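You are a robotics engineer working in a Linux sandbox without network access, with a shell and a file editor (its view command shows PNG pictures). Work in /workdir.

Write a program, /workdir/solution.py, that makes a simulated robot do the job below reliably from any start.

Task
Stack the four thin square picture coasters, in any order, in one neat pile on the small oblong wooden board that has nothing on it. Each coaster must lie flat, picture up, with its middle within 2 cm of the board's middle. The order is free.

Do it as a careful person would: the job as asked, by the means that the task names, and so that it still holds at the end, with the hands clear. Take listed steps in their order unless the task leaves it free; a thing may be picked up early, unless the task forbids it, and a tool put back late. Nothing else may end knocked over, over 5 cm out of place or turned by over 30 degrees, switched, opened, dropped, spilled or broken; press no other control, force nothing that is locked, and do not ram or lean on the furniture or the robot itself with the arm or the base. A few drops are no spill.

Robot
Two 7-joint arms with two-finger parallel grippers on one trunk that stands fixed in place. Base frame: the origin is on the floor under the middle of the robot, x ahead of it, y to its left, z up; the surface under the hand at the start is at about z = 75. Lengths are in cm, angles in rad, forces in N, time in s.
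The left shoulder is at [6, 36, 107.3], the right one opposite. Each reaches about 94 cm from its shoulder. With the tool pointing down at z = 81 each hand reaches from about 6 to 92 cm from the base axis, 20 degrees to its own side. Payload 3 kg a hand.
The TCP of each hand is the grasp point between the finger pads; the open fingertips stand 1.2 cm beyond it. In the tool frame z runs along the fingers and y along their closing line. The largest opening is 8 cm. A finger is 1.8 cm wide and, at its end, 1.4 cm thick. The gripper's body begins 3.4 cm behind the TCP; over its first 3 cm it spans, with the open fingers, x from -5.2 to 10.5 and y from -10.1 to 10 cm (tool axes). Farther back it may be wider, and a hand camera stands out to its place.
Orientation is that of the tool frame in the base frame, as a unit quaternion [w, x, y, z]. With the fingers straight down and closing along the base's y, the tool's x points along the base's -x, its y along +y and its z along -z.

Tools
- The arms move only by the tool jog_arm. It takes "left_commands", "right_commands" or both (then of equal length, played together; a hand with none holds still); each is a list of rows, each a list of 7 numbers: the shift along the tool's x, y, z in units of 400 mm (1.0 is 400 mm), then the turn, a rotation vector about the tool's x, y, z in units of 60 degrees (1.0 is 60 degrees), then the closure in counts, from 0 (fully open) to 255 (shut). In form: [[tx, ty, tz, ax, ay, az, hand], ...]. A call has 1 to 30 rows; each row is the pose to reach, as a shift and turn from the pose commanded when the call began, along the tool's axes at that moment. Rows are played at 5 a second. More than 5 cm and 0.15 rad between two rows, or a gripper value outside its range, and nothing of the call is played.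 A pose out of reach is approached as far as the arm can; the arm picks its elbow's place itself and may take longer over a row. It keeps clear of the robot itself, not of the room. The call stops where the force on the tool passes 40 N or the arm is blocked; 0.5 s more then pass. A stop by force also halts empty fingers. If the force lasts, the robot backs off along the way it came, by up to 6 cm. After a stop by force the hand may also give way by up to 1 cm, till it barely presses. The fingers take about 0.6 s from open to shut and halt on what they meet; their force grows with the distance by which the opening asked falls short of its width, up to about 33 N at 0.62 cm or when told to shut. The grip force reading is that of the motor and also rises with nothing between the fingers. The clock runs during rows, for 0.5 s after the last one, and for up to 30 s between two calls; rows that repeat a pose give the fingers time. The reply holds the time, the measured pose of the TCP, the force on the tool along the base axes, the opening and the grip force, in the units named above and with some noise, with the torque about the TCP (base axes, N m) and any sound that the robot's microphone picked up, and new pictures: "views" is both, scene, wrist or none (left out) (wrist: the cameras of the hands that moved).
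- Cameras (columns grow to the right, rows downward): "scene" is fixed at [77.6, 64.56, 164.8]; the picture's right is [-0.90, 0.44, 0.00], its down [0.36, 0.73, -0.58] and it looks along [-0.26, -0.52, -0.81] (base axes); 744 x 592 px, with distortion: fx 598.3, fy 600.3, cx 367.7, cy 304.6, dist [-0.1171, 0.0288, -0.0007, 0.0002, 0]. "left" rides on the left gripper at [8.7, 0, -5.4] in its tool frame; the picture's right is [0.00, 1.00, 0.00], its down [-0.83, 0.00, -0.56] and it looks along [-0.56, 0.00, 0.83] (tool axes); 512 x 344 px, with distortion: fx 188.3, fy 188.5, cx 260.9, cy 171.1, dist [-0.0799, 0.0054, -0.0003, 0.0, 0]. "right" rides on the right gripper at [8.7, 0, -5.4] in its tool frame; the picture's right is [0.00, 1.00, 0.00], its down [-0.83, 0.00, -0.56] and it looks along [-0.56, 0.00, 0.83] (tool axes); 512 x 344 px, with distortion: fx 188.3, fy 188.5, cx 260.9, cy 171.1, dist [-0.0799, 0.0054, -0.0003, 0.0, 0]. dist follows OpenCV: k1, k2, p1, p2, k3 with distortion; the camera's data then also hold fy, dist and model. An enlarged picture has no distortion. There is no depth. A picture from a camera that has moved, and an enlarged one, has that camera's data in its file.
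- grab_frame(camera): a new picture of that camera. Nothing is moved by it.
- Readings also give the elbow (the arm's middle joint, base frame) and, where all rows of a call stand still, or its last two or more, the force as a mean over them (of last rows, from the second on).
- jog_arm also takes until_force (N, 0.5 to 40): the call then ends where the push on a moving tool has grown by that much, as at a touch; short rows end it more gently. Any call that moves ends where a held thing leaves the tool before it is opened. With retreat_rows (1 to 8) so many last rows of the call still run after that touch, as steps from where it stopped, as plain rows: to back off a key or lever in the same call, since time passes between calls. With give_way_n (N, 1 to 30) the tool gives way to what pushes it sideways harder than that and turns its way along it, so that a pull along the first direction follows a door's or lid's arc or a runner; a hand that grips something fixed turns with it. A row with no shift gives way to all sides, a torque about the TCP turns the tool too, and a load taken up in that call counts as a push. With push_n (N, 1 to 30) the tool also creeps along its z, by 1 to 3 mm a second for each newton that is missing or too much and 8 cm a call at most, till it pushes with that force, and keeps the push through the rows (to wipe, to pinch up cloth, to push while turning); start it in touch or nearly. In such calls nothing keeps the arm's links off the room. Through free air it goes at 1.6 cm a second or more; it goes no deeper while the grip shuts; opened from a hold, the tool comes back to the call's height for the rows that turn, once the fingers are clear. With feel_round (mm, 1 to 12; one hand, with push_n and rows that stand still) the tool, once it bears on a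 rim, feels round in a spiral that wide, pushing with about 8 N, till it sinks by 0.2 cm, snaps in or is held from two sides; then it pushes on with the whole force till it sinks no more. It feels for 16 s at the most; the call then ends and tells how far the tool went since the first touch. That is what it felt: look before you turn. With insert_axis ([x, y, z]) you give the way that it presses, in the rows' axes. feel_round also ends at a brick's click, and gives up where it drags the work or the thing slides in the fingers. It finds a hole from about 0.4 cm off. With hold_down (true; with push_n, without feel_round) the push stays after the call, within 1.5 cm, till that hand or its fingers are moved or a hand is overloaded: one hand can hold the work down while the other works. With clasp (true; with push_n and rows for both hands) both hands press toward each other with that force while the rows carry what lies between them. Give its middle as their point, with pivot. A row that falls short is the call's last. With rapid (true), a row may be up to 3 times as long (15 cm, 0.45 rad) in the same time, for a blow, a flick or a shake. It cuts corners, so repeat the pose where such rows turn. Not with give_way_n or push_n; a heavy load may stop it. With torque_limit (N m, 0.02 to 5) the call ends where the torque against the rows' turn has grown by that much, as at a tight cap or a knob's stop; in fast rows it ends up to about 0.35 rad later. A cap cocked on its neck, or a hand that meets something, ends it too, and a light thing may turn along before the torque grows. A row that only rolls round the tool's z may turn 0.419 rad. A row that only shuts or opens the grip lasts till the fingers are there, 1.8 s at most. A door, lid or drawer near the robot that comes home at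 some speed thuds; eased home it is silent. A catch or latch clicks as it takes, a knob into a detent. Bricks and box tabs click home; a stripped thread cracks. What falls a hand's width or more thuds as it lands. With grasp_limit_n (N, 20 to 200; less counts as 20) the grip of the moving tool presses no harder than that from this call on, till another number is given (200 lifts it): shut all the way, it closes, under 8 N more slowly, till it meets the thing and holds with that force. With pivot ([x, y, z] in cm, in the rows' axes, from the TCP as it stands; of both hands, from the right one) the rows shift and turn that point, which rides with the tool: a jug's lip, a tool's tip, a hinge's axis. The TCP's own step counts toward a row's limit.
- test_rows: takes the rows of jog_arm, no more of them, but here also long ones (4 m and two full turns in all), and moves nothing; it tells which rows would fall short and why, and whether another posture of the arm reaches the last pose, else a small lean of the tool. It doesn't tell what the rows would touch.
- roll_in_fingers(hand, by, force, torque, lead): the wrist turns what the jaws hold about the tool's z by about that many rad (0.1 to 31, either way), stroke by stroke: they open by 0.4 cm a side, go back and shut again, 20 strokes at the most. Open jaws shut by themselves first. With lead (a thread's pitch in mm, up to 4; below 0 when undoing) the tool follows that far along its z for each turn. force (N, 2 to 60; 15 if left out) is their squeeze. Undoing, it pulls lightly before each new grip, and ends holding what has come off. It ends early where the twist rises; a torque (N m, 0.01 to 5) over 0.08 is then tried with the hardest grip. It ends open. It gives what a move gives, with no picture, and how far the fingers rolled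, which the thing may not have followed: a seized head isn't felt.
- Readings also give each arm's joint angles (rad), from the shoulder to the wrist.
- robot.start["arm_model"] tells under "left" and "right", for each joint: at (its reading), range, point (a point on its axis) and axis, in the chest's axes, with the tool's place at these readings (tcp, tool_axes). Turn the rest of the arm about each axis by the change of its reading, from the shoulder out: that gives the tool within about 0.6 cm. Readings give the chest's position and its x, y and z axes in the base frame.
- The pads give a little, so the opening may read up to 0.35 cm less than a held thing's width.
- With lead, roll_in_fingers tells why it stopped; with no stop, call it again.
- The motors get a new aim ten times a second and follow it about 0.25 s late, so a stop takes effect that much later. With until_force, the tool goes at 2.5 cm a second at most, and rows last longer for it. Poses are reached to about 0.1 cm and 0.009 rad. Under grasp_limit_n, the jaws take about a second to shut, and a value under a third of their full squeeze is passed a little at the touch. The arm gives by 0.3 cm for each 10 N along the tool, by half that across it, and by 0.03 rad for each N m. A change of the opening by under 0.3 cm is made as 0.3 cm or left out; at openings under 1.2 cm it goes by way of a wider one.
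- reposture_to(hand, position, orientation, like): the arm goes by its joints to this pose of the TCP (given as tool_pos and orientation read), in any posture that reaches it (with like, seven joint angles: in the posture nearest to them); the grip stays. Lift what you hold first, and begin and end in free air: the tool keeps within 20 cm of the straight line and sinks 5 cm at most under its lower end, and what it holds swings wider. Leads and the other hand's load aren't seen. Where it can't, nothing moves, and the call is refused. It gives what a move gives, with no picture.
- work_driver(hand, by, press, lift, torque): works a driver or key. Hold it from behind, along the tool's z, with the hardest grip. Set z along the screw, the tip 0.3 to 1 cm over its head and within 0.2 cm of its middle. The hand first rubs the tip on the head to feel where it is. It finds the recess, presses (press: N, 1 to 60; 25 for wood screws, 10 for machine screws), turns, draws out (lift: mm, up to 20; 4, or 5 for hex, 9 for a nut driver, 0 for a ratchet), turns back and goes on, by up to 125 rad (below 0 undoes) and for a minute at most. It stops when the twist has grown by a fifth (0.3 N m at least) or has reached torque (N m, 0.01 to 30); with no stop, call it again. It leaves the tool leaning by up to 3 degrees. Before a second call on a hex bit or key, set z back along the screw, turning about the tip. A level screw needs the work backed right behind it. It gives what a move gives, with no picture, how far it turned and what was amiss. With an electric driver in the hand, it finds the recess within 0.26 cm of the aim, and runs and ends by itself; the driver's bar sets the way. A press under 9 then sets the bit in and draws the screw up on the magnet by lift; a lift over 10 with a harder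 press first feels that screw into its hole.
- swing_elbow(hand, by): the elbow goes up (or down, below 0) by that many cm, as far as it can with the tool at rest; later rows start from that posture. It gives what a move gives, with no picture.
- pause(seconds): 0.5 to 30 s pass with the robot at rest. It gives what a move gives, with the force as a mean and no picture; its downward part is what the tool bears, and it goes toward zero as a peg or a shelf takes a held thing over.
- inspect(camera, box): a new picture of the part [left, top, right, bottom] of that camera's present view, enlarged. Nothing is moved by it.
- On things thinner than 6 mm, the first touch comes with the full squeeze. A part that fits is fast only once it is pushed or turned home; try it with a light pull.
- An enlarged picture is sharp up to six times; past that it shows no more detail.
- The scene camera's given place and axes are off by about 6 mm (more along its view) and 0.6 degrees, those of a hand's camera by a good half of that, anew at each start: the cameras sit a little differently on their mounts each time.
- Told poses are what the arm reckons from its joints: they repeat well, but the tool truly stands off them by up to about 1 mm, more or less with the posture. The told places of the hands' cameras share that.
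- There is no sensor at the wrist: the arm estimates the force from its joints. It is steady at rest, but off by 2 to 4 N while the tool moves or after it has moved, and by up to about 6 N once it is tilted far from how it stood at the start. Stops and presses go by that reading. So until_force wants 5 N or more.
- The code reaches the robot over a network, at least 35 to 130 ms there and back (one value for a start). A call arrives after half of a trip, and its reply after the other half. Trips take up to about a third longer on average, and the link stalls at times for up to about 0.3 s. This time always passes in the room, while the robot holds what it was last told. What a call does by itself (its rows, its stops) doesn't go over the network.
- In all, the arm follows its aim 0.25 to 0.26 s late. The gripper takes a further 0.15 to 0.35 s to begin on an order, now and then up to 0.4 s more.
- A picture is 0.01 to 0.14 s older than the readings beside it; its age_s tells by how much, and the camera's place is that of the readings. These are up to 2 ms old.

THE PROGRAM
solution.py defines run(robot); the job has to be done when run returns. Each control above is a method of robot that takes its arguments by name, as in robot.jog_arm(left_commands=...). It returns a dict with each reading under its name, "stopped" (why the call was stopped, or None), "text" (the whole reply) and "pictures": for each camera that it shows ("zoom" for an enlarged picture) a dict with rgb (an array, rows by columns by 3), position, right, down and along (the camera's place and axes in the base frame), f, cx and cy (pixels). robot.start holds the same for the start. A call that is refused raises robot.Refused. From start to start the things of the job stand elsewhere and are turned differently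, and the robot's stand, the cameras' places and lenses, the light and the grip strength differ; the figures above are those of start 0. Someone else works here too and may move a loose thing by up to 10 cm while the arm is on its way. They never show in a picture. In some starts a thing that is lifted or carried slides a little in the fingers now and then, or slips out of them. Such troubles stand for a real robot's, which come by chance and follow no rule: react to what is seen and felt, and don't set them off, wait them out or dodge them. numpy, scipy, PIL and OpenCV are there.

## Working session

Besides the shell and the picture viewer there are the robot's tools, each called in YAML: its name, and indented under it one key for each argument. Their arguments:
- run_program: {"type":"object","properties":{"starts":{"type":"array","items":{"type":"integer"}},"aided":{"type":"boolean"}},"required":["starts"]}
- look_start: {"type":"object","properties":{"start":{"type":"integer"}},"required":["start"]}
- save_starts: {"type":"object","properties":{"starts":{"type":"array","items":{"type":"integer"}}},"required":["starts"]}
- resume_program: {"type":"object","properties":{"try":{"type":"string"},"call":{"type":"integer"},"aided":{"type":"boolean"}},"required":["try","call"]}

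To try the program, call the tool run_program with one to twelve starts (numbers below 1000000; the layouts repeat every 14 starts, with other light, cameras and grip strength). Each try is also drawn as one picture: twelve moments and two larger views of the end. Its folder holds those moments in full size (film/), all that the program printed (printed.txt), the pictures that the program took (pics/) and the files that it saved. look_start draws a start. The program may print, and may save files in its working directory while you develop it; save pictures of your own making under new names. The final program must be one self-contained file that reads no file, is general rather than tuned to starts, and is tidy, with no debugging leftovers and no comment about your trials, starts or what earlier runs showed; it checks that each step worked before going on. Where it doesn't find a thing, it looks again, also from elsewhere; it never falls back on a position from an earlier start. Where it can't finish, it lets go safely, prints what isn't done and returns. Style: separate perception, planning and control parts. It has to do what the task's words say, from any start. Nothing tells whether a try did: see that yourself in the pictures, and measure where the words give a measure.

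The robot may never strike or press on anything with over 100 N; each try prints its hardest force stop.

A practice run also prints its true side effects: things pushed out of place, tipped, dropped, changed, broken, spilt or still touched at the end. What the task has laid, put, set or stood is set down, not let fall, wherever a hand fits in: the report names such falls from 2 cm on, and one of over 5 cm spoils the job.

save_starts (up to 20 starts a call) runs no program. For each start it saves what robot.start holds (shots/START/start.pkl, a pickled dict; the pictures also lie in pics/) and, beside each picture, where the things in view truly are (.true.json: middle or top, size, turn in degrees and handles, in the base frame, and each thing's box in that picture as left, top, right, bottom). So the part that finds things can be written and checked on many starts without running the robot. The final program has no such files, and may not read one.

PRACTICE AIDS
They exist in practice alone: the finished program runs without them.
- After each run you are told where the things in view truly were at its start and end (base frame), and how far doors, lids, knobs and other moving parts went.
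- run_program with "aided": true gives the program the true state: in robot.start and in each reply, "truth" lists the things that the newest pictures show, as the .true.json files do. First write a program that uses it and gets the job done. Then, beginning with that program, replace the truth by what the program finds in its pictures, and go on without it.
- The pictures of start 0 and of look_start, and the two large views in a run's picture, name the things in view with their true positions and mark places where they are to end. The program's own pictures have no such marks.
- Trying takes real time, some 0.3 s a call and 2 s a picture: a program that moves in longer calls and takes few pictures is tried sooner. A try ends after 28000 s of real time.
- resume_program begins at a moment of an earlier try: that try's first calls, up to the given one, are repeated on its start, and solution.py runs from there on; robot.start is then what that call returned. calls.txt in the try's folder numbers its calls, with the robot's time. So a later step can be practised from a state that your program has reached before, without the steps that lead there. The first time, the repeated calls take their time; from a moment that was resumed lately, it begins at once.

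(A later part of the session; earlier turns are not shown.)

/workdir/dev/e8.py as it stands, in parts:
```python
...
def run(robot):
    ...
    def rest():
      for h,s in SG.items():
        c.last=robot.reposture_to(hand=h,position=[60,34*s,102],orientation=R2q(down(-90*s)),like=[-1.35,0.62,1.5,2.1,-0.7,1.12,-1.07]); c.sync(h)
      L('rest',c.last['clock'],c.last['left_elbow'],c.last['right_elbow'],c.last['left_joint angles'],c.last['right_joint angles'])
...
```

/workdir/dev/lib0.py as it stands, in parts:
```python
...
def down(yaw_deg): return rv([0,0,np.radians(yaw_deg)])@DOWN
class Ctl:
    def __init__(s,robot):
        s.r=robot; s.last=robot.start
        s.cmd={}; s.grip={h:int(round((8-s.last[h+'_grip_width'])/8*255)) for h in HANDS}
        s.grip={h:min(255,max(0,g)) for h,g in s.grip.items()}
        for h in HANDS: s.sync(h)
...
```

```bash
cd /workdir; mkdir -p src; cat > src/a_geom.py <<'E'
"""Stack the four picture coasters in one pile on the empty wooden board.

A coaster is wider than a gripper opens, so it is lifted between the shut
fingers of both hands.  One that lies where only a single hand can get at it is
first slid across the table under the fingertips of that hand.

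Lengths are in cm and angles in rad, in the robot's base frame.
"""
from collections import namedtuple
from dataclasses import dataclass, replace
from itertools import product

import cv2
import numpy as np
from scipy import ndimage
from scipy.optimize import least_squares
from scipy.spatial.transform import Rotation

# =============================================================================
# Geometry
# =============================================================================

DEG = np.pi / 180
UP = np.array([0.0, 0.0, 1.0])
SIDES = {"left": 1, "right": -1}
TABLE_Z = 75.0
COASTER = (9.5, 9.5, 0.5)
BOARD = (19.0, 11.0, 1.2)
COASTER_COUNT = 4

Pose = namedtuple("Pose", "position rotation")


def turn(vector):
    """Rotation matrix of a rotation vector."""
    return Rotation.from_rotvec(vector).as_matrix()


def turn_between(first, second):
    """Rotation vector from one orientation to another, in the axes of the first."""
    return Rotation.from_matrix(first.T @ second).as_rotvec()


def pointing_down(yaw):
    """Tool orientation with the fingers straight down."""
    return turn(yaw * UP) @ np.diag([-1.0, 1.0, -1.0])


def wrap(angle, period):
    """The equivalent angle nearest to zero."""
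    return (angle + period / 2) % period - period / 2


def at_height(xy, z):
    """Points (..., 2) of the plane as points (..., 3) at height z."""
    xy = np.asarray(xy, float)
    return np.stack(np.broadcast_arrays(xy[..., 0], xy[..., 1], z), axis=-1)


def lattice(*axes):
    """All combinations of the given coordinates, as an array of points."""
    return np.stack(np.meshgrid(*axes, indexing="ij"), axis=-1).astype(float)


def norm(vectors):
    return np.linalg.norm(vectors, axis=-1)


@dataclass(eq=False)
class Slab:
    """A flat box that lies level, with its underside at the height base."""

    size: tuple
    centre: np.ndarray
    yaw: float
    base: float
    score: float = 0.0

    @property
    def top(self):
        return self.base + self.size[2]

    @property
    def axes(self):
        return turn(self.yaw * UP)[:2, :2].T

    def points(self, local):
        """Places on the slab, from coordinates that run from -1 to 1 across it."""
        return self.centre + (np.asarray(local) * self.size[:2] / 2) @ self.axes

    def outline(self, count):
        """Points (4, count, 2) along the four sides, and the normals (4, 1, 2)."""
        normals = np.array([[1, 0], [0, 1], [-1, 0], [0, -1]])[:, None]
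        along = np.linspace(-0.85, 0.85, count)[:, None] * normals[..., ::-1]
        return self.points(normals + along), normals @ self.axes

    def distance(self, xy):
        """How far points lie outside the outline; below zero inside it."""
        beyond = np.abs((xy - self.centre) @ self.axes.T) - np.array(self.size[:2]) / 2
        return norm(np.maximum(beyond, 0)) + np.minimum(beyond.max(axis=-1), 0)


def tool_pose(reply, hand):
    w, x, y, z = reply[hand + "_orientation"]
    return Pose(np.array(reply[hand + "_tool_pos"], float), Rotation.from_quat([x, y, z, w]).as_matrix())


def shoulder(hand):
    return np.array([6.0, 36.0 * SIDES[hand], 107.3])


WRIST_BEHIND_TCP = 20.7
WRIST_OFFSET = 8.8


E
cat > src/b_see.py <<'E'
# =============================================================================
# Perception
# =============================================================================

AREA = np.array([[26.0, -66.0], [106.0, 66.0]])
COLOUR_AXES = np.array([[0.2, -1.0, -0.5], [0.2, 0.0, 1.0], [0.2, 1.0, -0.5]], np.float32)
EDGE_CELL = 0.3
EDGE_SLOPE = 0.25


def robot_parts(reply):
    """Point sets whose convex hulls cover the arms, hands and fingers."""
    ball = lattice(*[(-1, -0.4, 0.4, 1)] * 3).reshape(-1, 3)
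    ball /= norm(ball)[:, None]
    for hand in SIDES:
        position, rotation = tool_pose(reply, hand)
        gap = reply[hand + "_grip_width"] / 2
        shapes = [lattice((-2.6, 2.6), np.linspace(-10.6, 10.6, 9), (-11, -3.4)),
                  lattice((-5.4, 0), (-3, 3), (-9, -3.4))]
        for side in (1, -1):
            tip = lattice((-1.1, 1.1), (gap - 0.4, gap + 1.9), (1.6,))
            root = lattice((-1.4, 1.4), (gap - 0.4, gap + 3.2), (-3.7, -2))
            shapes.append(np.concatenate([tip, root], axis=2) * [1, side, 1])
        for shape in shapes:
            yield position + shape.reshape(-1, 3) @ rotation.T
        axis, elbow = rotation[:, 2], np.array(reply[hand + "_elbow"], float)
        flange = position - WRIST_BEHIND_TCP * axis
        across = np.cross(np.cross(axis, elbow - flange), axis)
        wrist = flange + WRIST_OFFSET * across / norm(across)
        for start, end, radius in ((flange + 7 * axis, flange - 4 * axis, 5.5), (flange, wrist, 6.5),
                                   (wrist, elbow, 8.5), (elbow, shoulder(hand), 9.0)):
            yield np.concatenate([start + radius * ball, end + radius * ball])


class View:
    """One picture with its camera.  mount is that camera's shared shift and turn."""

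    def __init__(self, picture, mount, parts):
        self.mount = mount
        self.told_position = np.array(picture["position"], float)
        self.told_axes = np.array([picture[key] for key in ("right", "down", "along")], float)
        self.focal = np.array([picture["f"], picture.get("fy", picture["f"])])
        self.middle = np.array([picture["cx"], picture["cy"]])
        self.distortion = picture.get("dist", (0, 0, 0, 0, 0))
        self.rgb = cv2.GaussianBlur(np.asarray(picture["rgb"], np.float32), (0, 0), 0.7)
        self.colour = np.log(self.rgb + 15) @ COLOUR_AXES
        self.unhidden = np.ones(self.rgb.shape[:2], np.float32)
        for part in parts:
            ahead = part[self.rays(part)[:, 2] > 0.5]
            if len(ahead) > 2:
                cv2.fillConvexPoly(self.unhidden, cv2.convexHull(self.pixels(ahead).astype(np.int32)), 0)

    @property
    def position(self):
        return self.told_position + self.mount[:3] @ self.told_axes

    @property
    def axes(self):
        return turn(self.mount[3:]) @ self.told_axes

    def rays(self, points):
        return (points - self.position) @ self.axes.T

    def pixels(self, points):
        rays = self.rays(points)
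        depth = np.maximum(rays[..., 2], 0.3 * norm(rays[..., :2]) + 1e-6)
        x, y = rays[..., 0] / depth, rays[..., 1] / depth
        k1, k2, p1, p2, k3 = self.distortion
        r2 = np.minimum(x * x + y * y, 4.5)
        radial = 1 + r2 * (k1 + r2 * (k2 + r2 * k3))
        bent = np.stack([x * radial + 2 * p1 * x * y + p2 * (r2 + 2 * x * x),
                         y * radial + 2 * p2 * x * y + p1 * (r2 + 2 * y * y)], axis=-1)
        return bent * self.focal + self.middle

    def sample(self, image, points):
        """The image's values at points of the room, and which of them are in sight."""
        shape = points.shape[:-1]
        pixels = self.pixels(points).reshape(-1, shape[-1], 2).astype(np.float32)
        values = cv2.remap(image, pixels, None, cv2.INTER_LINEAR, borderMode=cv2.BORDER_REPLICATE)
        seen = cv2.remap(self.unhidden, pixels, None, cv2.INTER_LINEAR) > 0.99
        return values.reshape(shape + image.shape[2:]), seen.reshape(shape)

    def grain(self, points):
        """The length that one pixel covers on a level surface."""
        offset = self.position - points
        distance = norm(offset)
        return distance / self.focal[0] * np.sqrt(distance / np.maximum(offset[..., 2], 0.1))


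def edge_field(views, points):
    """Colour edges on a level grid, as complex numbers at twice their direction."""
    total, weights = 0, 1e-6
    for view in views:
        colour, seen = view.sample(view.colour, points)
        slope_x, slope_y = np.gradient(cv2.GaussianBlur(colour, (0, 0), 0.8), EDGE_CELL, axis=(0, 1))
        field = ((slope_x + 1j * slope_y) ** 2).sum(axis=-1)
        weight = seen / (view.grain(points) ** 2 + 0.04) ** 2
        total = total + weight * field / (np.abs(field) + EDGE_SLOPE ** 2)
        weights = weights + weight
    return (total / weights).astype(np.complex64)


def propose_slabs(views, size, base, area):
    """The places in an area where edges best form a rectangle of that size."""
    pad = int(np.hypot(*size[:2]) / 2 / EDGE_CELL) + 1
    grid = lattice(*[np.arange(low - pad * EDGE_CELL, high + pad * EDGE_CELL, EDGE_CELL)
                     for low, high in area.T])
    field = edge_field(views, at_height(grid, base + 0.7 * size[2]))
    grid = grid[pad:-pad, pad:-pad]
    rows, columns = grid.shape[:2]
    yaws = np.arange(0, 90 if size[0] == size[1] else 180, 5) * DEG
    scores = []
    for yaw in yaws:
        aligned = (field * np.exp(-2j * yaw)).real.astype(np.float32)
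        cells = np.rint(Slab(size, np.zeros(2), yaw, base).outline(10)[0] / EDGE_CELL).astype(int) + pad
        sides = np.array([(-1) ** k * sum(aligned[i:i + rows, j:j + columns] for i, j in side) / len(side)
                          for k, side in enumerate(cells)])
        scores.append(0.7 * sides.mean(axis=0) + 0.3 * sides.min(axis=0))
    best, which = np.max(scores, axis=0), np.argmax(scores, axis=0)
    peaks = np.argwhere((best == ndimage.maximum_filter(best, 11)) & (best > 0.2))
    slabs = [Slab(size, grid[i, j], yaws[which[i, j]], base, best[i, j]) for i, j in peaks]
    return sorted(slabs, key=lambda slab: -slab.score)[:8]


EdgePoints = namedtuple("EdgePoints", "view rays side height spread sharp")


def trace_edges(view, slab, reach):
    """Look for the slab's outline in one view, up to reach from where it is expected."""
    points, normals = slab.outline(12)
    eye = view.position - at_height(points, slab.top)
    flank = slab.size[2] * np.maximum((eye[..., :2] * normals).sum(axis=-1), 0) / eye[..., 2]
    height = slab.size[2] * np.where(flank > 0, FLANK[slab.size], 1.0)
    steps = np.linspace(-reach, reach, 41)
    lines = at_height(points[:, :, None] + steps[:, None] * normals[:, :, None], slab.base + height[..., None])
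    colour, seen = view.sample(view.colour, lines)
    step = steps[1] - steps[0]
    slope = norm(ndimage.gaussian_filter1d(colour, 0.08 / step, axis=2, order=1, mode="nearest")) / step
    peak = np.argmax(slope * np.exp(-0.5 * (steps / reach) ** 2), axis=2)
    side, place = np.nonzero(seen.all(axis=2))
    found = side, place, peak[side, place]
    spread = 0.05 + 0.4 * view.grain(lines[found]) + 0.4 * flank[side, place]
    return EdgePoints(view, view.rays(lines[found]), side, height[side, place], spread, slope[found] > EDGE_SLOPE)


def misfit(edges, slab):
    """How far traced points lie off the slab's outline, in units of their spread."""
    directions, eye = edges.rays @ edges.view.axes, edges.view.position
    xy = eye[:2] + directions[:, :2] * ((slab.base + edges.height - eye[2]) / directions[:, 2])[:, None]
    normals = np.concatenate([slab.axes, -slab.axes])[edges.side]
    half = np.array(slab.size)[edges.side % 2] / 2
    return (((xy - slab.centre) * normals).sum(axis=1) - half) / edges.spread * edges.sharp


def moved(slab, change):
    return replace(slab, centre=slab.centre + change[:2], yaw=slab.yaw + change[2])


def fit_slab(views, slab, reaches=(1.0, 0.7)):
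    """Settle a slab on the edges near it; its score is the share of outline confirmed."""
    for reach in reaches:
        traces = [trace_edges(view, slab, reach) for view in views]

        def residuals(change):
            return np.concatenate([misfit(edges, moved(slab, change)) for edges in traces] + [change * [1, 1, 5]])

        slab = moved(slab, least_squares(residuals, np.zeros(3), loss="cauchy", x_scale=[1, 1, 0.2]).x)
    agrees = np.concatenate([edges.sharp & (np.abs(misfit(edges, slab)) < 1.3) for edges in traces])
    weights = np.concatenate([1 / edges.spread for edges in traces])
    return replace(slab, score=(agrees @ weights) / (weights.sum() + 10))


def calibrate(views, slabs, mounts):
    """Correct the camera mounts so that all views agree; returns the rise of the table."""
    play = np.concatenate([np.repeat([0.6, 0.6 * DEG], 3) * (1 if name == "scene" else 0.6) for name in mounts])
    rise = 0.0
    for reach in (1.6, 0.8):
        pairs = [(k, view, fit_slab([view], slab, (reach, 0.7)))
                 for view in views for k, slab in enumerate(slabs)]
        traces = [(k, trace_edges(view, fitted, 0.6)) for k, view, fitted in pairs if fitted.score > 0.6]

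        def apply(values):
            for mount, value in zip(mounts.values(), values[:len(play)].reshape(-1, 6)):
                mount[:] = value
            changes = values[len(play):-1].reshape(-1, 3)
            return [replace(moved(slab, change), base=TABLE_Z + values[-1]) for slab, change in zip(slabs, changes)]

        def residuals(values):
            trial = apply(values)
            errors = np.concatenate([misfit(edges, trial[k]) for k, edges in traces] + [[0.0]])
            return np.concatenate([0.5 * errors / (1 + errors ** 2) ** 0.35, values[:len(play)] / play,
                                   [values[-1] / 0.2]])

        first = np.concatenate([*mounts.values(), np.zeros(3 * len(slabs)), [rise]])
        values = least_squares(residuals, first, x_scale="jac", max_nfev=12, ftol=1e-3).x
        slabs, rise = apply(values), values[-1]
    return rise


def blueness(views, slab):
    """Log ratio of blue to red at places across the slab's face that are in sight."""
    points = at_height(slab.points(lattice(*[np.linspace(-0.8, 0.8, 9)] * 2)), slab.top)
    total, weights = 0, 0
    for view in views:
        colour, seen = view.sample(view.colour, points)
        weight = seen / view.grain(points) ** 3
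        total, weights = total + weight * colour[..., 1], weights + weight
    return total[weights > 0] / weights[weights > 0]


FLANK = {COASTER: 0.5, BOARD: 0.2}
E
cat > dev/fake.py <<'E'
import json,glob,cv2,numpy as np
from scipy.spatial.transform import Rotation as Rot
def load007(d):
    calls=sorted({f.split('/')[-1][:3] for f in glob.glob(d+'/pics/*.png')})
    reps=[]
    for c in calls:
        pics={}
        for cam in ('scene','left','right'):
            j=json.load(open(f'{d}/pics/{c}_{cam}.json')); j['rgb']=cv2.imread(f'{d}/pics/{c}_{cam}.png')[...,::-1]; pics[cam]=j
        reps.append({'pictures':pics})
    D=np.diag([-1.,1,-1])
    for h,s in (('left',1),('right',-1)):
        A=lambda r:np.array([r['pictures'][h][k] for k in('right','down','along')]).T
        Rm=D.T@A(reps[0]); tm=D.T@(np.array(reps[1]['pictures'][h]['position'])-[44,25*s,112])
        for i,r in enumerate(reps):
            R=A(r)@Rm.T; p=r['pictures'][h]['position']-R@tm; q=Rot.from_matrix(R).as_quat()
            r[h+'_tool_pos']=p; r[h+'_orientation']=[q[3],*q[:3]]; r[h+'_grip_width']=8 if i<4 else 0
            S=np.array([6,36*s,107.3]); z=R[:,2]; Aa=p-20.7*z; E=S+[0,0,30]; un=lambda v:v/np.linalg.norm(v)
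            for _ in range(8):
                W=Aa+8.8*un((E-Aa)-((E-Aa)@z)*z); dd=np.linalg.norm(W-S); e=(W-S)/dd; a=(32.66**2-39.28**2+dd*dd)/(2*dd)
                E=S+a*e+np.sqrt(max(32.66**2-a*a,0))*un(np.array([0,0,1.])-e[2]*e)
            r[h+'_elbow']=E
    T=json.load(open(d+'/truth.json')); T=[t.get('things',t) if isinstance(t,dict) else t for t in T]
    first={}
    for t in T[:4]:
        for x in t:
            if 'centre' in x: first[x['name'],round(x['centre'][0]/3),round(x['centre'][1]/3)]=x
    return reps,list(first.values()),T[-1]
E
cat > dev/t1.py <<'E'
import sys,time; sys.path.insert(0,'dev')
exec(open('src/a_geom.py').read()+open('src/b_see.py').read())
from fake import *
np.set_printoptions(precision=2,suppress=True,linewidth=200)
def err(s,truth):
    name='coaster' if s.size==COASTER else 'fruit board'
    t=min([t for t in truth if t['name']==name],key=lambda t:norm(s.centre-t['centre'][:2]))
    return np.r_[s.centre-t['centre'][:2],wrap(s.yaw/DEG-t['yaw'],90)]
if __name__=='__main__':
  for d in sorted(glob.glob('runs/007_*')):
    reps,truth,_=load007(d); t0=time.time()
    mounts={k:np.zeros(6) for k in('scene','left','right')}
    views=[View(p,mounts[k],list(robot_parts(r))) for r in reps[:4] for k,p in r['pictures'].items() if k!='scene' or r is reps[1]]
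    cs=propose_slabs(views,COASTER,75,AREA); bs=propose_slabs(views,BOARD,75,AREA); t1=time.time()
    print(d,'C',np.array([c.score for c in cs]),'B',np.array([c.score for c in bs]))
    rise=calibrate(views,cs[:4]+bs[:1],mounts); t2=time.time()
    print('  rise %.2f'%rise,'t %.1f %.1f'%(t1-t0,t2-t1),[np.r_[m[:3],m[3:]/DEG] for m in mounts.values()])
    for c in cs[:6]+bs[:2]:
        f=fit_slab(views,c); b=blueness(views,f)
        print('   ',f.size[0],f.centre,'%.2f'%f.score,err(f,truth),np.percentile(b,[5,50,95]))
E
python3 dev/t1.py
```

```text
runs/007_start28 C [0.86 0.82 0.82 0.8  0.35 0.34 0.32 0.3 ] B [0.69 0.32 0.31 0.28 0.26 0.26 0.25 0.24]
  rise -0.00 t 1.2 1.5 [array([ 0.41, -0.08, -0.32, -0.09, -0.07,  0.06]), array([-0.11, -0.25, -0.05,  0.08, -0.17,  0.1 ]), array([-0.07,  0.17, -0.63,  0.02, -0.29,  0.11])]
    9.5 [ 79.82 -17.61] 0.92 [ 0.22 -0.11  0.65] [-0.31 -0.1   0.09]
    9.5 [54.59 44.53] 0.88 [-0.21 -0.07 -0.48] [-0.61 -0.01  0.45]
    9.5 [ 56.47 -13.58] 0.91 [ 0.07 -0.08 -0.47] [-0.5   0.23  0.58]
    9.5 [71.6  29.75] 0.92 [ 0.1  -0.15  0.71] [-0.42 -0.07  0.1 ]
    9.5 [ 94.34 -45.73] 0.40 [ 14.74 -28.23   7.69] [-1.99 -1.5  -1.03]
    9.5 [51.54 44.93] 0.54 [-3.26  0.33  5.05] [-1.04 -0.09  0.46]
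    19.0 [59.23  4.57] 0.96 [ 0.03 -0.13 -0.41] [-0.68 -0.62 -0.6 ]
    19.0 [ 78.7  -22.47] 0.40 [ 19.5  -27.17 -14.58] [-1.36 -1.1   0.01]
runs/007_start29 C [0.85 0.79 0.69 0.59 0.3  0.28 0.27 0.25] B [0.8  0.33 0.32 0.31 0.3  0.29 0.26 0.26]
  rise -0.04 t 1.1 2.0 [array([-0.47, -0.21, -1.39, -0.22, -0.26, -0.19]), array([-0.04, -0.18, -0.18,  0.12, -0.12, -0.1 ]), array([ 0.45,  0.01, -0.21,  0.43, -0.45,  0.14])]
    9.5 [55.97 20.32] 0.89 [-0.13 -0.18 -0.81] [-1.12  0.02  0.67]
    9.5 [ 80.21 -24.57] 0.88 [ 0.01  0.13 -0.46] [-0.62 -0.11  0.19]
    9.5 [53.69 -1.55] 0.80 [-0.21 -0.15 -1.33] [-0.53 -0.1   0.17]
    9.5 [ 47.91 -16.48] 0.93 [-0.09 -0.08  0.19] [-0.43  0.2   0.62]
    9.5 [ 98.25 -65.03] 0.40 [ 18.05 -40.33  20.  ] [-0.6  -0.51 -0.43]
    9.5 [ 84.22 -57.42] 0.40 [  4.02 -32.72  23.07] [-2.02 -1.68 -1.13]
    19.0 [82.37 -5.93] 0.98 [-0.03 -0.13 -0.39] [-0.74 -0.66 -0.63]
    19.0 [ 84.95 -10.76] 0.43 [ 2.55 -4.96 -5.34] [-1.37 -0.71 -0.63]
runs/007_start31 C [0.82 0.81 0.68 0.59 0.33 0.31 0.27 0.26] B [0.68 0.31 0.3  0.29 0.28 0.25 0.23 0.23]
  rise -0.05 t 1.0 1.8 [array([ 0.12, -0.23, -0.98, -0.08, -0.1 , -0.82]), array([ 0.64, -0.09, -0.35,  0.72,  0.01, -0.21]), array([-0.26, -0.33, -0.01,  0.27, -0.47, -0.06])]
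    9.5 [ 60.84 -36.3 ] 0.96 [-0.16 -0.   -0.49] [-0.47  0.2   0.6 ]
    9.5 [62.29 -9.34] 0.87 [-0.11  0.06 -0.54] [-0.38 -0.11  0.1 ]
    9.5 [78.44  6.19] 0.87 [-0.06  0.09 -0.57] [-0.33 -0.07  0.07]
    9.5 [61.62 45.03] 0.87 [ 0.02 -0.07 -0.02] [-0.94 -0.02  0.57]
    9.5 [ 94.09 -46.97] 0.42 [ 33.09 -10.67  12.25] [-2.06 -1.38 -1.  ]
    9.5 [ 94.64 -36.47] 0.40 [ 33.64  -0.17 -20.2 ] [-1.32 -0.79 -0.64]
    19.0 [57.79  7.38] 0.89 [-0.11 -0.02 -0.54] [-0.69 -0.65 -0.62]
    19.0 [66.51 45.6 ] 0.30 [ 8.61 38.2   0.05] [-1.31 -1.12  0.53]
runs/007_start32 C [0.84 0.83 0.8  0.79 0.56 0.38 0.34 0.28] B [0.61 0.35 0.33 0.27 0.27 0.26 0.26 0.25]
  rise -0.01 t 0.9 1.7 [array([-0.1 ,  0.22, -1.08, -0.21, -0.04,  0.2 ]), array([-0.13,  0.08,  0.23,  0.22, -0.18, -0.42]), array([ 0.  ,  0.18,  0.49,  0.4 , -0.42,  0.16])]
    9.5 [40.86 26.84] 0.95 [ 0.06 -0.16  0.87] [-0.79  0.09  0.66]
    9.5 [46.44  1.41] 0.89 [ 0.04 -0.19  0.2 ] [-0.41  0.01  0.19]
    9.5 [ 45.36 -11.03] 0.95 [-0.04 -0.13  0.14] [-0.36  0.26  0.61]
    9.5 [ 60.94 -26.28] 0.89 [ 0.04 -0.28 -0.63] [-0.2  -0.02  0.22]
    9.5 [45.44 -8.33] 0.69 [ 0.04  2.57 -2.67] [-1.11  0.3   0.6 ]
    9.5 [36.13 27.05] 0.51 [-4.67  0.05  8.99] [-1.09 -0.86  0.07]
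    19.0 [79.56 -6.71] 0.96 [-0.04 -0.11 -0.53] [-0.62 -0.57 -0.54]
    19.0 [45.99 -3.53] 0.38 [-33.61   3.07 -10.93] [-0.9  -0.11  0.52]
runs/007_start33 C [0.75 0.68 0.66 0.48 0.34 0.32 0.31 0.3 ] B [0.51 0.34 0.3  0.3  0.29 0.27 0.27 0.26]
  rise 0.22 t 1.1 1.6 [array([-0.54, -0.03, -0.83,  0.27, -0.17, -0.14]), array([ 0.66,  0.05,  0.56,  0.32, -0.15, -0.3 ]), array([ 0.49, -0.41,  0.42,  0.05, -0.16, -0.15])]
    9.5 [ 86.55 -17.69] 0.91 [-0.25 -0.09 -0.39] [-0.17  0.04  0.21]
    9.5 [52.34 18.51] 0.79 [ 0.04  0.11 -0.74] [-0.74  0.18  0.69]
    9.5 [87.15  6.09] 0.94 [-0.25 -0.21 -0.52] [-0.23  0.04  0.22]
    9.5 [ 63.34 -27.42] 0.84 [-0.06 -0.12 -0.83] [-0.44  0.37  0.79]
    9.5 [89.19 57.76] 0.34 [ 1.79 51.46 14.48] [-1.95 -1.36 -0.03]
    9.5 [82.55 64.61] 0.31 [ 30.25  46.21 -39.74] [-1.82 -1.11  0.01]
    19.0 [59.42 -1.45] 0.80 [ 0.02 -0.05 -0.19] [-0.66 -0.59 -0.55]
    19.0 [87.27 61.74] 0.37 [27.87 63.14 32.69] [-2.06 -1.16 -0.  ]
runs/007_start34 C [0.89 0.79 0.77 0.7  0.29 0.29 0.26 0.26] B [0.71 0.36 0.3  0.27 0.27 0.25 0.24 0.24]
  rise -0.11 t 1.2 1.6 [array([-0.09, -0.74,  0.19,  0.33, -0.21,  0.13]), array([ 0.11,  0.21,  0.33,  0.06,  0.18, -0.13]), array([-0.17,  0.05, -0.26,  0.34,  0.17, -0.09])]
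    9.5 [88.11 20.15] 0.83 [ 0.11 -0.15 -0.64] [-0.38 -0.07  0.12]
    9.5 [51.93 40.79] 0.89 [ 0.13 -0.01 -0.57] [-0.73 -0.07  0.4 ]
    9.5 [ 63.5 -41.3] 0.91 [ 0.1  -0.1  -0.21] [-0.3  -0.15 -0.02]
    9.5 [ 46.78 -29.72] 0.97 [-0.02 -0.02 -0.19] [-0.47  0.12  0.44]
    9.5 [103.32 -60.2 ] 0.36 [ 39.92 -19.     9.72] [-0.73 -0.68 -0.63]
    9.5 [56.89  0.7 ] 0.43 [10.09 30.4  25.58] [-0.68 -0.65 -0.63]
    19.0 [51.95  1.94] 0.90 [ 0.05  0.04 -0.62] [-0.7  -0.65 -0.62]
    19.0 [ 68.42 -42.16] 0.44 [ 16.52 -44.06  -0.4 ] [-2.06 -1.39 -0.02]
runs/007_start37 C [0.68 0.63 0.54 0.53 0.32 0.3  0.29 0.29] B [0.45 0.38 0.34 0.26 0.26 0.26 0.26 0.25]
  rise -0.24 t 1.1 1.8 [array([-0.27,  0.35, -0.04,  0.66,  0.27, -0.56]), array([-0.09, -0.45, -0.37, -0.11, -0.16,  0.17]), array([ 0.16, -0.13, -0.71,  0.14, -0.  ,  0.07])]
    9.5 [48.31 22.35] 0.89 [ 0.11  0.05 -0.01] [-0.71 -0.1   0.35]
    9.5 [ 60.65 -43.54] 0.82 [-0.05 -0.04 -0.48] [-0.31 -0.05  0.14]
    9.5 [ 83.61 -28.12] 0.98 [ 0.01 -0.02  0.47] [-0.43  0.2   0.48]
    9.5 [64.06 -1.59] 0.80 [-0.04  0.11 -1.27] [-0.51 -0.17  0.05]
    9.5 [ 90.31 -50.83] 0.47 [  6.71 -22.73  36.69] [-1.98 -1.29 -0.91]
    9.5 [ 73.48 -41.43] 0.47 [ 12.78   2.07 -17.93] [-2.16 -2.03 -1.72]
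    19.0 [84.98  0.11] 0.85 [ 0.08 -0.19 -0.27] [-0.66 -0.62 -0.59]
    19.0 [84.3  2.7] 0.47 [-0.6   2.4  -0.33] [-1.25 -0.62 -0.58]
runs/007_start38 C [0.77 0.72 0.69 0.68 0.34 0.33 0.27 0.26] B [0.6  0.3  0.28 0.28 0.26 0.26 0.25 0.25]
  rise 0.06 t 0.9 1.4 [array([ 0.2 , -0.55,  0.3 , -0.24, -0.01, -0.17]), array([-0.26, -0.09, -0.25,  0.39,  0.12, -0.18]), array([ 0.01, -0.08, -0.12, -0.14,  0.13, -0.13])]
    9.5 [51.26 36.23] 0.93 [0.16 0.03 0.09] [-0.66  0.18  0.63]
    9.5 [ 80.19 -14.87] 0.93 [-0.01 -0.17  0.06] [-0.14  0.08  0.3 ]
    9.5 [ 64.69 -12.15] 0.93 [-0.01 -0.05 -0.59] [-0.36  0.34  0.72]
    9.5 [79.79 12.86] 0.94 [ 0.09  0.06 -0.27] [-0.29  0.05  0.2 ]
    9.5 [ 89.45 -42.36] 0.38 [  9.25 -27.66 -34.23] [-2.02 -1.41 -0.92]
    9.5 [ 74.06 -32.04] 0.42 [ -6.14 -17.34  11.59] [-1.97 -1.79 -1.56]
    19.0 [52.64 12.85] 0.93 [-0.06 -0.05  0.11] [-0.62 -0.56 -0.52]
    19.0 [81.07 61.57] 0.38 [28.37 48.67  6.44] [-1.87 -1.05 -0.12]
runs/007_start39 C [0.65 0.64 0.63 0.62 0.3  0.29 0.29 0.27] B [0.54 0.25 0.25 0.25 0.25 0.24 0.24 0.24]
  rise -0.10 t 1.1 2.0 [array([ 0.29,  0.35,  0.27, -0.43, -0.62,  0.02]), array([ 0.07,  0.47, -0.81,  0.16, -0.02, -0.05]), array([-0.14,  0.14,  0.17, -0.13,  0.1 , -0.45])]
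    9.5 [68.82 -8.99] 0.82 [0.12 0.01 0.46] [-0.16  0.    0.22]
    9.5 [91.3  29.16] 0.85 [0.   0.06 0.71] [-0.23  0.02  0.18]
    9.5 [54.   -9.72] 0.96 [ 0.1  -0.02  0.04] [-0.38  0.34  0.81]
    9.5 [46.09 43.37] 0.83 [ 0.09 -0.03 -0.97] [-0.86  0.13  0.63]
    9.5 [ 89.93 -40.65] 0.44 [ 21.23 -31.65   4.31] [-1.85 -1.21 -0.95]
    9.5 [84.7  65.32] 0.42 [ -6.6   36.22 -17.46] [-2.03 -0.37 -0.04]
    19.0 [59.15 11.2 ] 0.94 [ 0.05 -0.1  -0.25] [-0.64 -0.57 -0.53]
    19.0 [54.17 -8.81] 0.35 [ -4.93 -20.11 -27.52] [-1.12 -0.8   0.66]
runs/007_start40 C [0.61 0.58 0.58 0.56 0.35 0.33 0.33 0.26] B [0.4  0.3  0.25 0.25 0.25 0.24 0.23 0.22]
  rise 0.06 t 1.3 1.9 [array([ 0.07, -0.05,  0.41, -0.58,  0.12,  0.51]), array([ 0.32,  0.37,  0.3 ,  0.37, -0.16,  0.45]), array([-0.23, -0.37, -0.36, -0.04, -0.2 , -0.08])]
    9.5 [ 50.43 -32.45] 0.95 [-0.07 -0.15 -0.02] [-0.41  0.22  0.64]
    9.5 [66.31 20.21] 0.93 [-0.09  0.01  0.7 ] [-0.34 -0.04  0.13]
    9.5 [46.24 17.72] 0.91 [-0.06 -0.08  0.75] [-0.84  0.04  0.6 ]
    9.5 [ 60.04 -17.19] 0.86 [-0.16 -0.09  0.3 ] [-0.27 -0.05  0.15]
    9.5 [48.37 17.15] 0.53 [ 2.07 -0.65  1.1 ] [-1.2  -0.08  0.6 ]
    9.5 [ 73.95 -37.04] 0.43 [23.45 -4.74 -8.18] [-1.98 -1.88 -1.58]
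    19.0 [65.88 -0.42] 0.97 [-0.02 -0.12 -0.11] [-0.66 -0.6  -0.58]
    19.0 [82.69 58.9 ] 0.35 [16.79 59.2  23.79] [-1.89 -1.11 -0.31]
runs/007_start41 C [0.8  0.8  0.77 0.7  0.28 0.27 0.26 0.25] B [0.63 0.32 0.32 0.29 0.28 0.25 0.24 0.24]
  rise 0.02 t 1.0 1.7 [array([ 0.02,  0.1 , -0.93, -0.01, -0.17, -0.  ]), array([-0.24,  0.31,  0.01,  0.12,  0.07, -0.1 ]), array([-0.3 , -0.15, -0.01, -0.23, -0.08,  0.12])]
    9.5 [ 65.51 -42.01] 0.92 [ 0.01 -0.01 -0.83] [-0.54  0.32  0.74]
    9.5 [ 63.12 -28.71] 0.72 [-0.08 -0.11 -1.62] [-0.5  -0.1   0.18]
    9.5 [89.39 32.84] 0.93 [ 0.09 -0.16  0.6 ] [-0.57 -0.13  0.11]
    9.5 [52.27 47.79] 0.86 [ 0.07 -0.21 -0.18] [-0.96 -0.01  0.57]
    9.5 [92.02 56.4 ] 0.35 [ 2.72 23.4  26.62] [-2.02 -1.15 -0.23]
    9.5 [ 81.82 -55.1 ] 0.29 [ 16.32 -13.1  -40.84] [-0.78 -0.05  0.38]
    19.0 [71.19 11.9 ] 0.98 [-0.01 -0.1  -0.45] [-0.81 -0.72 -0.69]
    19.0 [88.87 53.98] 0.35 [17.67 41.98 25.98] [-1.99 -1.1  -0.1 ]
runs/007_start50 C [0.68 0.67 0.64 0.61 0.3  0.27 0.25 0.24] B [0.53 0.26 0.25 0.25 0.23 0.23 0.22 0.22]
  rise 0.02 t 0.9 1.9 [array([ 0.18, -0.65, -0.57, -0.33, -0.22,  0.14]), array([-0.32, -0.22,  0.67,  0.25, -0.19, -0.35]), array([-0.17,  0.17, -0.65,  0.06,  0.11, -0.41])]
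    9.5 [ 66.76 -14.72] 0.87 [ 0.06 -0.02  1.12] [-0.37 -0.1   0.11]
    9.5 [ 41.72 -41.74] 0.91 [-0.08 -0.14 -0.24] [-0.54  0.24  0.63]
    9.5 [47.82 22.26] 0.92 [-0.08 -0.34 -0.53] [-0.42 -0.13  0.09]
    9.5 [45.47 38.13] 0.89 [ 0.07 -0.27 -0.04] [-0.99 -0.    0.61]
    9.5 [ 68.93 -37.36] 0.44 [  2.23 -22.66  22.84] [-2.14 -2.07 -1.82]
    9.5 [ 84.28 -45.95] 0.41 [ 17.58 -31.25  26.38] [-1.86 -1.45 -1.13]
    19.0 [83.71  3.62] 0.99 [-0.09 -0.18  0.14] [-0.77 -0.7  -0.66]
    19.0 [76.52 58.3 ] 0.41 [-7.28 54.5  39.87] [-2.02 -1.12 -0.35]
```

```bash
cd /workdir; cat > src/c_map.py <<'E'
def wood_masks(view, table_z):
    """Pixels that have the hue of the table, and those that also have its depth of colour."""
    red, green, blue = np.moveaxis(view.rgb, -1, 0)
    tint = np.dstack([(green - blue) / np.maximum(red - blue, 1), (red - blue) / (red + 10)])
    values, seen = view.sample(tint, at_height(lattice(range(50, 96, 2), range(-40, 41, 2)), table_z))
    if seen.sum() < 50:
        return None
    hue, depth = np.median(values[seen], axis=0)
    alike = np.abs(tint[..., 0] - hue + 0.02) < 0.1
    return np.dstack([alike & (tint[..., 1] > 0.5 * depth), tint[..., 1] > 0.68 * depth]).astype(np.float32)


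def map_table(views, slabs, table_z):
    """On a 1 cm grid: how far inside the table a cell is, and how high the clutter on it.

    Space counts as empty where the cameras see bare table or a slab through it.
    """
    grid = lattice(*[np.arange(low, high + 1) for low, high in AREA.T])
    levels = np.arange(0.0, 17.0)
    voxels = at_height(grid[:, :, None], table_z + levels).reshape(len(grid), -1, 3)
    votes, looks = 0, 0
    for view in views:
        masks = wood_masks(view, table_z)
        if masks is None:
            continue
        for slab in slabs:
            corners = at_height(slab.points(lattice((-1.15, 1.15), (-1.15, 1.15))), slab.top)
            cv2.fillConvexPoly(masks, cv2.convexHull(view.pixels(corners).reshape(-1, 2).astype(np.int32)), (1, 1))
        values, seen = view.sample(masks, voxels)
        votes, looks = votes + values * seen[..., None], looks + seen[..., None]
    share = (votes / np.maximum(looks, 1)).reshape(*grid.shape[:2], len(levels), 2)

    patches, _ = ndimage.label(ndimage.binary_opening(share[:, :, 0, 1] > 0.6, np.ones((3, 15))))
    largest = np.argmax(np.bincount(patches.ravel())[1:]) + 1
    table = np.zeros(grid.shape[:2], np.uint8)
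    cv2.fillConvexPoly(table, cv2.convexHull(np.argwhere(patches == largest)[:, ::-1].astype(np.int32)), 1)
    inside = ndimage.distance_transform_edt(np.pad(table, 1))[1:-1, 1:-1] - 0.5

    filled = (share[..., 0] < 0.25) & (inside > 2)[..., None]
    filled = ndimage.binary_opening(filled, np.ones((2, 2, 2)))
    filled = ndimage.binary_propagation(filled & (levels < 3), mask=filled)
    return inside, np.where(filled, levels + 1, 0).max(axis=-1)


E
cat > dev/t2.py <<'E'
exec(open('dev/t1.py').read().split("if __name__")[0]); exec(open('src/c_map.py').read())
import pickle
ims=[]
for d in sorted(glob.glob('runs/007_*')):
    reps,truth,_=load007(d)
    mounts={k:np.zeros(6) for k in('scene','left','right')}
    views=[View(p,mounts[k],list(robot_parts(r))) for r in reps[:4] for k,p in r['pictures'].items() if k!='scene' or r is reps[1]]
    cs=propose_slabs(views,COASTER,75,AREA); bs=propose_slabs(views,BOARD,75,AREA)
    calibrate(views,cs[:4]+bs[:1],mounts); sl=[fit_slab(views,s) for s in cs[:4]+bs[:1]]; t0=time.time()
    inside,H=map_table(views,sl,75)
    print(d,'%.1f'%(time.time()-t0),'edge',[26+int(np.argmax(inside[:,j]>0)) for j in (16,46,66,86,116)],[(t['name'][:7],H[int(t['centre'][0]-26)-2:int(t['centre'][0]-26)+3,int(t['centre'][1]+66)-2:int(t['centre'][1]+66)+3].max().item()) for t in truth if t['name'] not in('coaster','fruit board') and t['centre'][0]<103 and abs(t['centre'][1])<63])
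    im=cv2.applyColorMap((H*15).astype('u1'),cv2.COLORMAP_JET); im[H==0]=200; im[inside<0]=60
    im=cv2.resize(im[::-1,::-1],None,fx=4,fy=4,interpolation=0)
    for t in truth:
        r={'speckled bowl':15,'damson jam jar':3.5,'table sponge':4,'cream jug':5,'coaster':4.75}.get(t['name'],1)
        cv2.circle(im,(int((66.5-t['centre'][1])*4),int((106.5-t['centre'][0])*4)),int(r*4),(0,0,0))
    ims.append(im)
cv2.imwrite('my/m.png',np.vstack([np.hstack(ims[i:i+3]) for i in range(0,12,3)]))
E
python3 dev/t2.py
```

```text
runs/007_start28 0.3 edge [47, 47, 47, 47, 47] [('orange', 15.0), ('apple', 15.0), ('speckle', 14.0), ('table s', 8.0), ('clement', 0.0), ('lid', 8.0), ('damson ', 8.0), ('shell d', 7.0), ('cream j', 15.0)]
runs/007_start29 0.3 edge [37, 36, 36, 36, 36] [('table s', 7.0), ('lid', 13.0), ('damson ', 13.0), ('orange', 17.0), ('apple', 12.0), ('speckle', 15.0), ('clement', 15.0), ('lemon', 13.0), ('walnut', 0.0), ('walnut', 0.0), ('shell d', 6.0)]
runs/007_start31 0.3 edge [47, 47, 47, 47, 47] [('table s', 7.0), ('orange', 16.0), ('apple', 14.0), ('lid', 7.0), ('damson ', 7.0), ('shell d', 6.0), ('speckle', 14.0), ('clement', 11.0), ('cream j', 15.0)]
runs/007_start32 0.3 edge [32, 32, 32, 32, 32] [('lid', 13.0), ('table s', 8.0), ('damson ', 13.0), ('cream j', 17.0), ('shell d', 8.0), ('orange', 17.0), ('apple', 17.0), ('speckle', 17.0), ('walnut', 0.0), ('walnut', 0.0), ('walnut', 0.0), ('clement', 17.0), ('lemon', 17.0)]
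runs/007_start33 0.2 edge [46, 46, 46, 46, 47] [('table s', 7.0), ('lid', 13.0), ('damson ', 13.0), ('shell d', 8.0), ('cream j', 15.0), ('orange', 16.0), ('apple', 17.0), ('speckle', 15.0)]
runs/007_start34 0.3 edge [42, 41, 41, 41, 42] [('table s', 7.0), ('lid', 7.0), ('damson ', 7.0), ('orange', 16.0), ('apple', 14.0), ('speckle', 15.0), ('clement', 13.0), ('shell d', 6.0), ('cream j', 17.0), ('walnut', 0.0), ('lemon', 0.0), ('walnut', 0.0)]
runs/007_start37 0.3 edge [42, 41, 41, 41, 41] [('orange', 16.0), ('apple', 16.0), ('speckle', 15.0), ('lid', 13.0), ('table s', 8.0), ('damson ', 13.0), ('clement', 17.0), ('walnut', 0.0), ('lemon', 0.0), ('shell d', 7.0), ('walnut', 0.0)]
runs/007_start38 0.3 edge [42, 42, 42, 42, 42] [('table s', 7.0), ('lid', 13.0), ('damson ', 13.0), ('cream j', 15.0), ('shell d', 7.0), ('orange', 17.0), ('apple', 17.0), ('speckle', 17.0), ('walnut', 0.0), ('walnut', 0.0), ('walnut', 0.0)]
runs/007_start39 0.2 edge [42, 42, 42, 42, 42] [('table s', 7.0), ('lid', 8.0), ('damson ', 8.0), ('apple', 15.0), ('orange', 17.0), ('shell d', 7.0), ('cream j', 16.0), ('walnut', 0.0), ('walnut', 0.0), ('walnut', 0.0), ('speckle', 0.0)]
runs/007_start40 0.2 edge [42, 41, 41, 41, 41] [('table s', 7.0), ('lid', 13.0), ('orange', 15.0), ('damson ', 13.0), ('apple', 16.0), ('cream j', 17.0), ('speckle', 15.0), ('clement', 12.0), ('shell d', 7.0), ('walnut', 0.0), ('walnut', 0.0)]
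runs/007_start41 0.2 edge [55, 47, 47, 47, 47] [('table s', 7.0), ('lid', 8.0), ('damson ', 8.0), ('shell d', 6.0), ('cream j', 15.0), ('orange', 16.0), ('apple', 15.0), ('speckle', 15.0)]
runs/007_start50 0.3 edge [37, 37, 36, 36, 36] [('lid', 13.0), ('table s', 8.0), ('orange', 17.0), ('damson ', 13.0), ('apple', 16.0), ('speckle', 17.0), ('clement', 17.0), ('shell d', 7.0), ('lemon', 17.0), ('cream j', 16.0), ('walnut', 0.0), ('walnut', 0.0), ('walnut', 0.0)]
```

View /workdir/my/m.png

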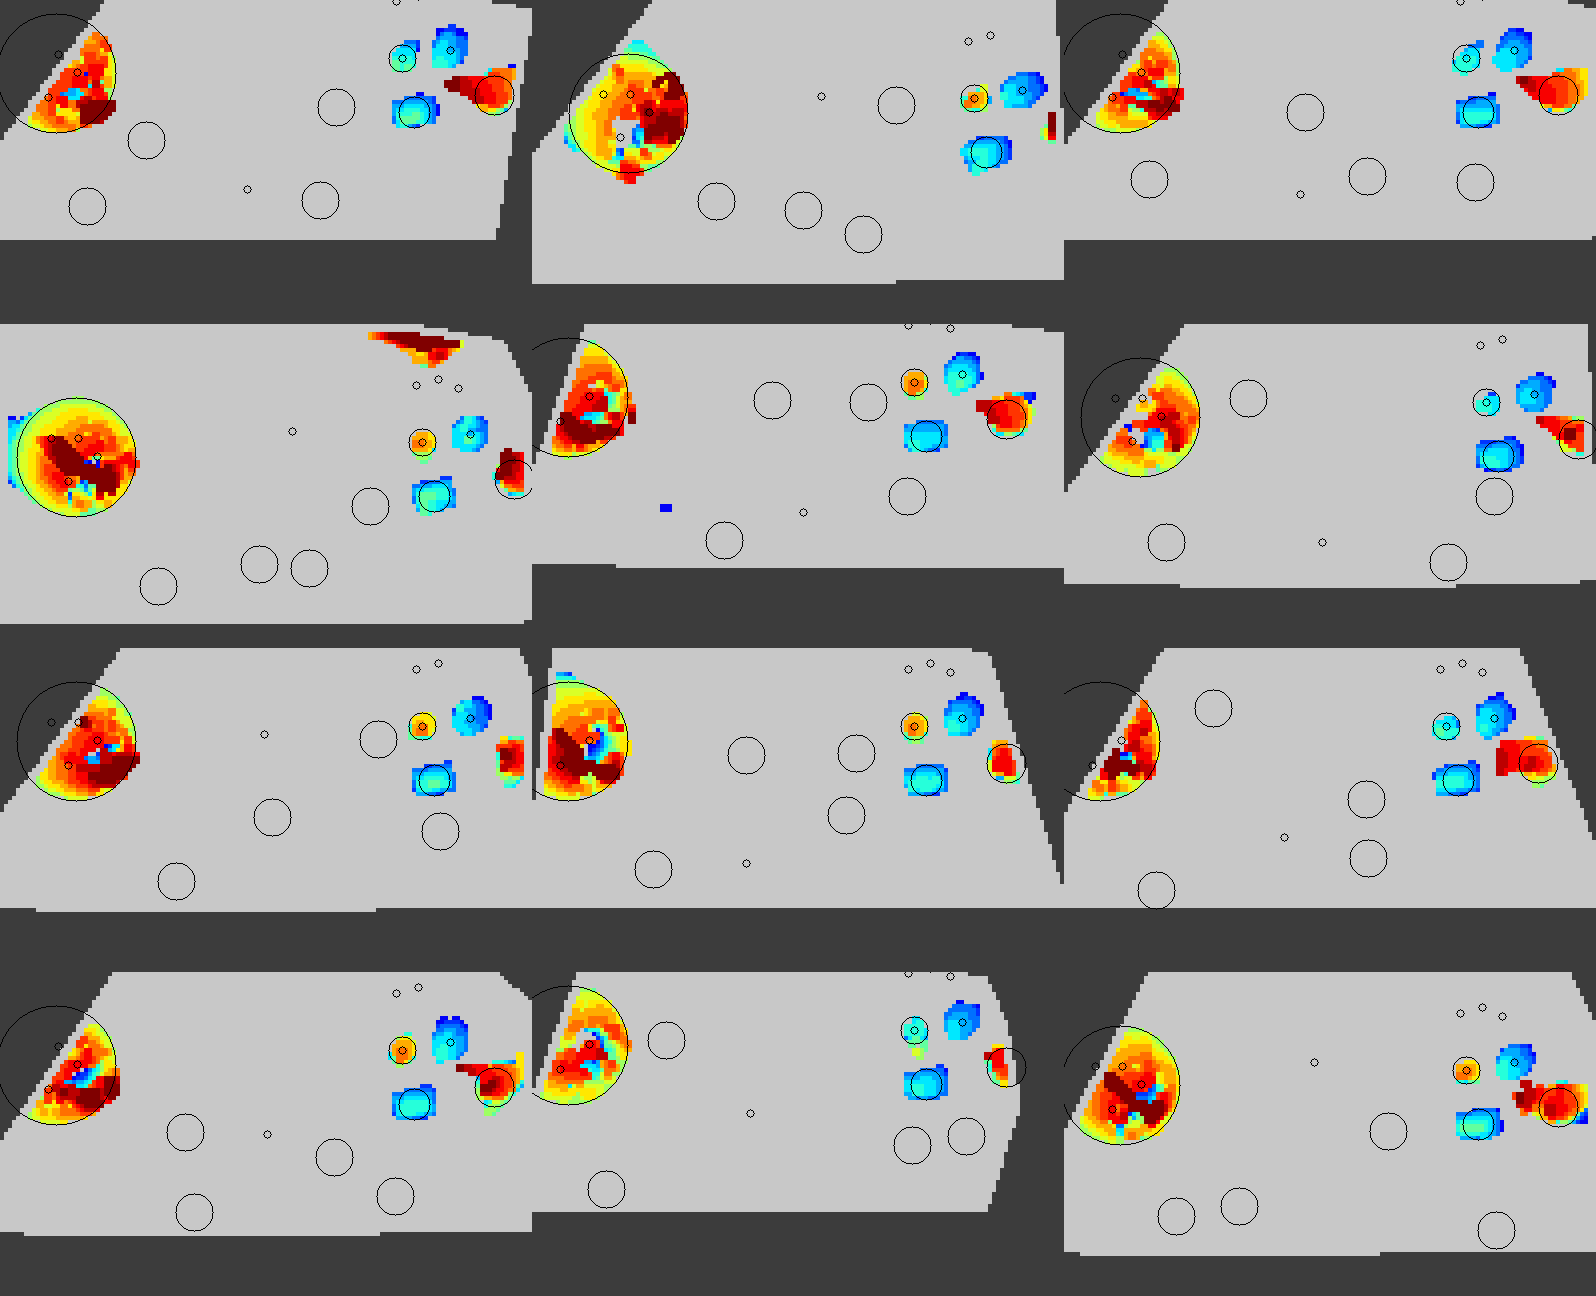

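```bash
cd /workdir; cat > dev/t3.py <<'E'
exec(open('dev/t1.py').read().split("if __name__")[0])
for d in sorted(glob.glob('runs/007_*'))[::2]:
    reps,truth,_=load007(d)
    mounts={k:np.zeros(6) for k in('scene','left','right')}
    views=[View(p,mounts[k],list(robot_parts(r))) for r in reps[:4] for k,p in r['pictures'].items() if k!='scene' or r is reps[1]]
    L=np.array([t for t in truth if t['name']=='lid'][0]['centre']); out=[]
    for view in views:
        red, green, blue = np.moveaxis(view.rgb, -1, 0)
        tint = np.dstack([(green - blue) / np.maximum(red - blue, 1), (red - blue) / (red + 10)])
        values, seen = view.sample(tint, at_height(lattice(range(50, 96, 2), range(-40, 41, 2)), 75))
        m=np.median(values[seen],axis=0); v,s=view.sample(tint,at_height(L[:2]+lattice((-1,0,1),(-1,0,1)),85.4))
        if s.all(): out.append('%+.2f/%.1f(%+.2f %+.2f)'%(np.median(v[...,0])-m[0],np.median(v[...,1])/m[1],*(np.percentile(values[seen][:,0],[15,85])-m[0])))
    print(d[-2:],' '.join(out))
E
python3 dev/t3.py
```

```text
28 +0.13/0.8(-0.07 +0.04) +0.17/1.0(-0.05 +0.03) +0.17/0.7(-0.05 +0.03) +0.21/0.8(-0.05 +0.03) +0.21/1.0(-0.04 +0.03)
31 +0.15/0.8(-0.04 +0.04) +0.15/1.0(-0.03 +0.03) +0.17/0.6(-0.04 +0.03) +0.20/0.8(-0.05 +0.03) +0.22/1.0(-0.04 +0.03)
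33 +0.22/0.8(-0.04 +0.03) +0.18/1.0(-0.04 +0.03) +0.26/0.7(-0.04 +0.04) +0.16/1.0(-0.04 +0.03)
37 +0.13/0.8(-0.06 +0.04) +0.25/0.7(-0.04 +0.03) +0.17/1.0(-0.06 +0.03) +0.17/0.9(-0.05 +0.04) +0.20/0.8(-0.04 +0.03) +0.22/1.1(-0.03 +0.03)
39 +0.02/0.8(-0.08 +0.05) +0.20/0.7(-0.04 +0.04) +0.14/0.9(-0.06 +0.04) +0.22/0.9(-0.05 +0.04) +0.29/0.7(-0.04 +0.03) +0.24/1.0(-0.04 +0.04)
41 +0.13/1.0(-0.07 +0.03) +0.19/1.0(-0.03 +0.02) +0.19/1.0(-0.04 +0.03) +0.22/0.8(-0.04 +0.03) +0.20/1.0(-0.03 +0.03)
```

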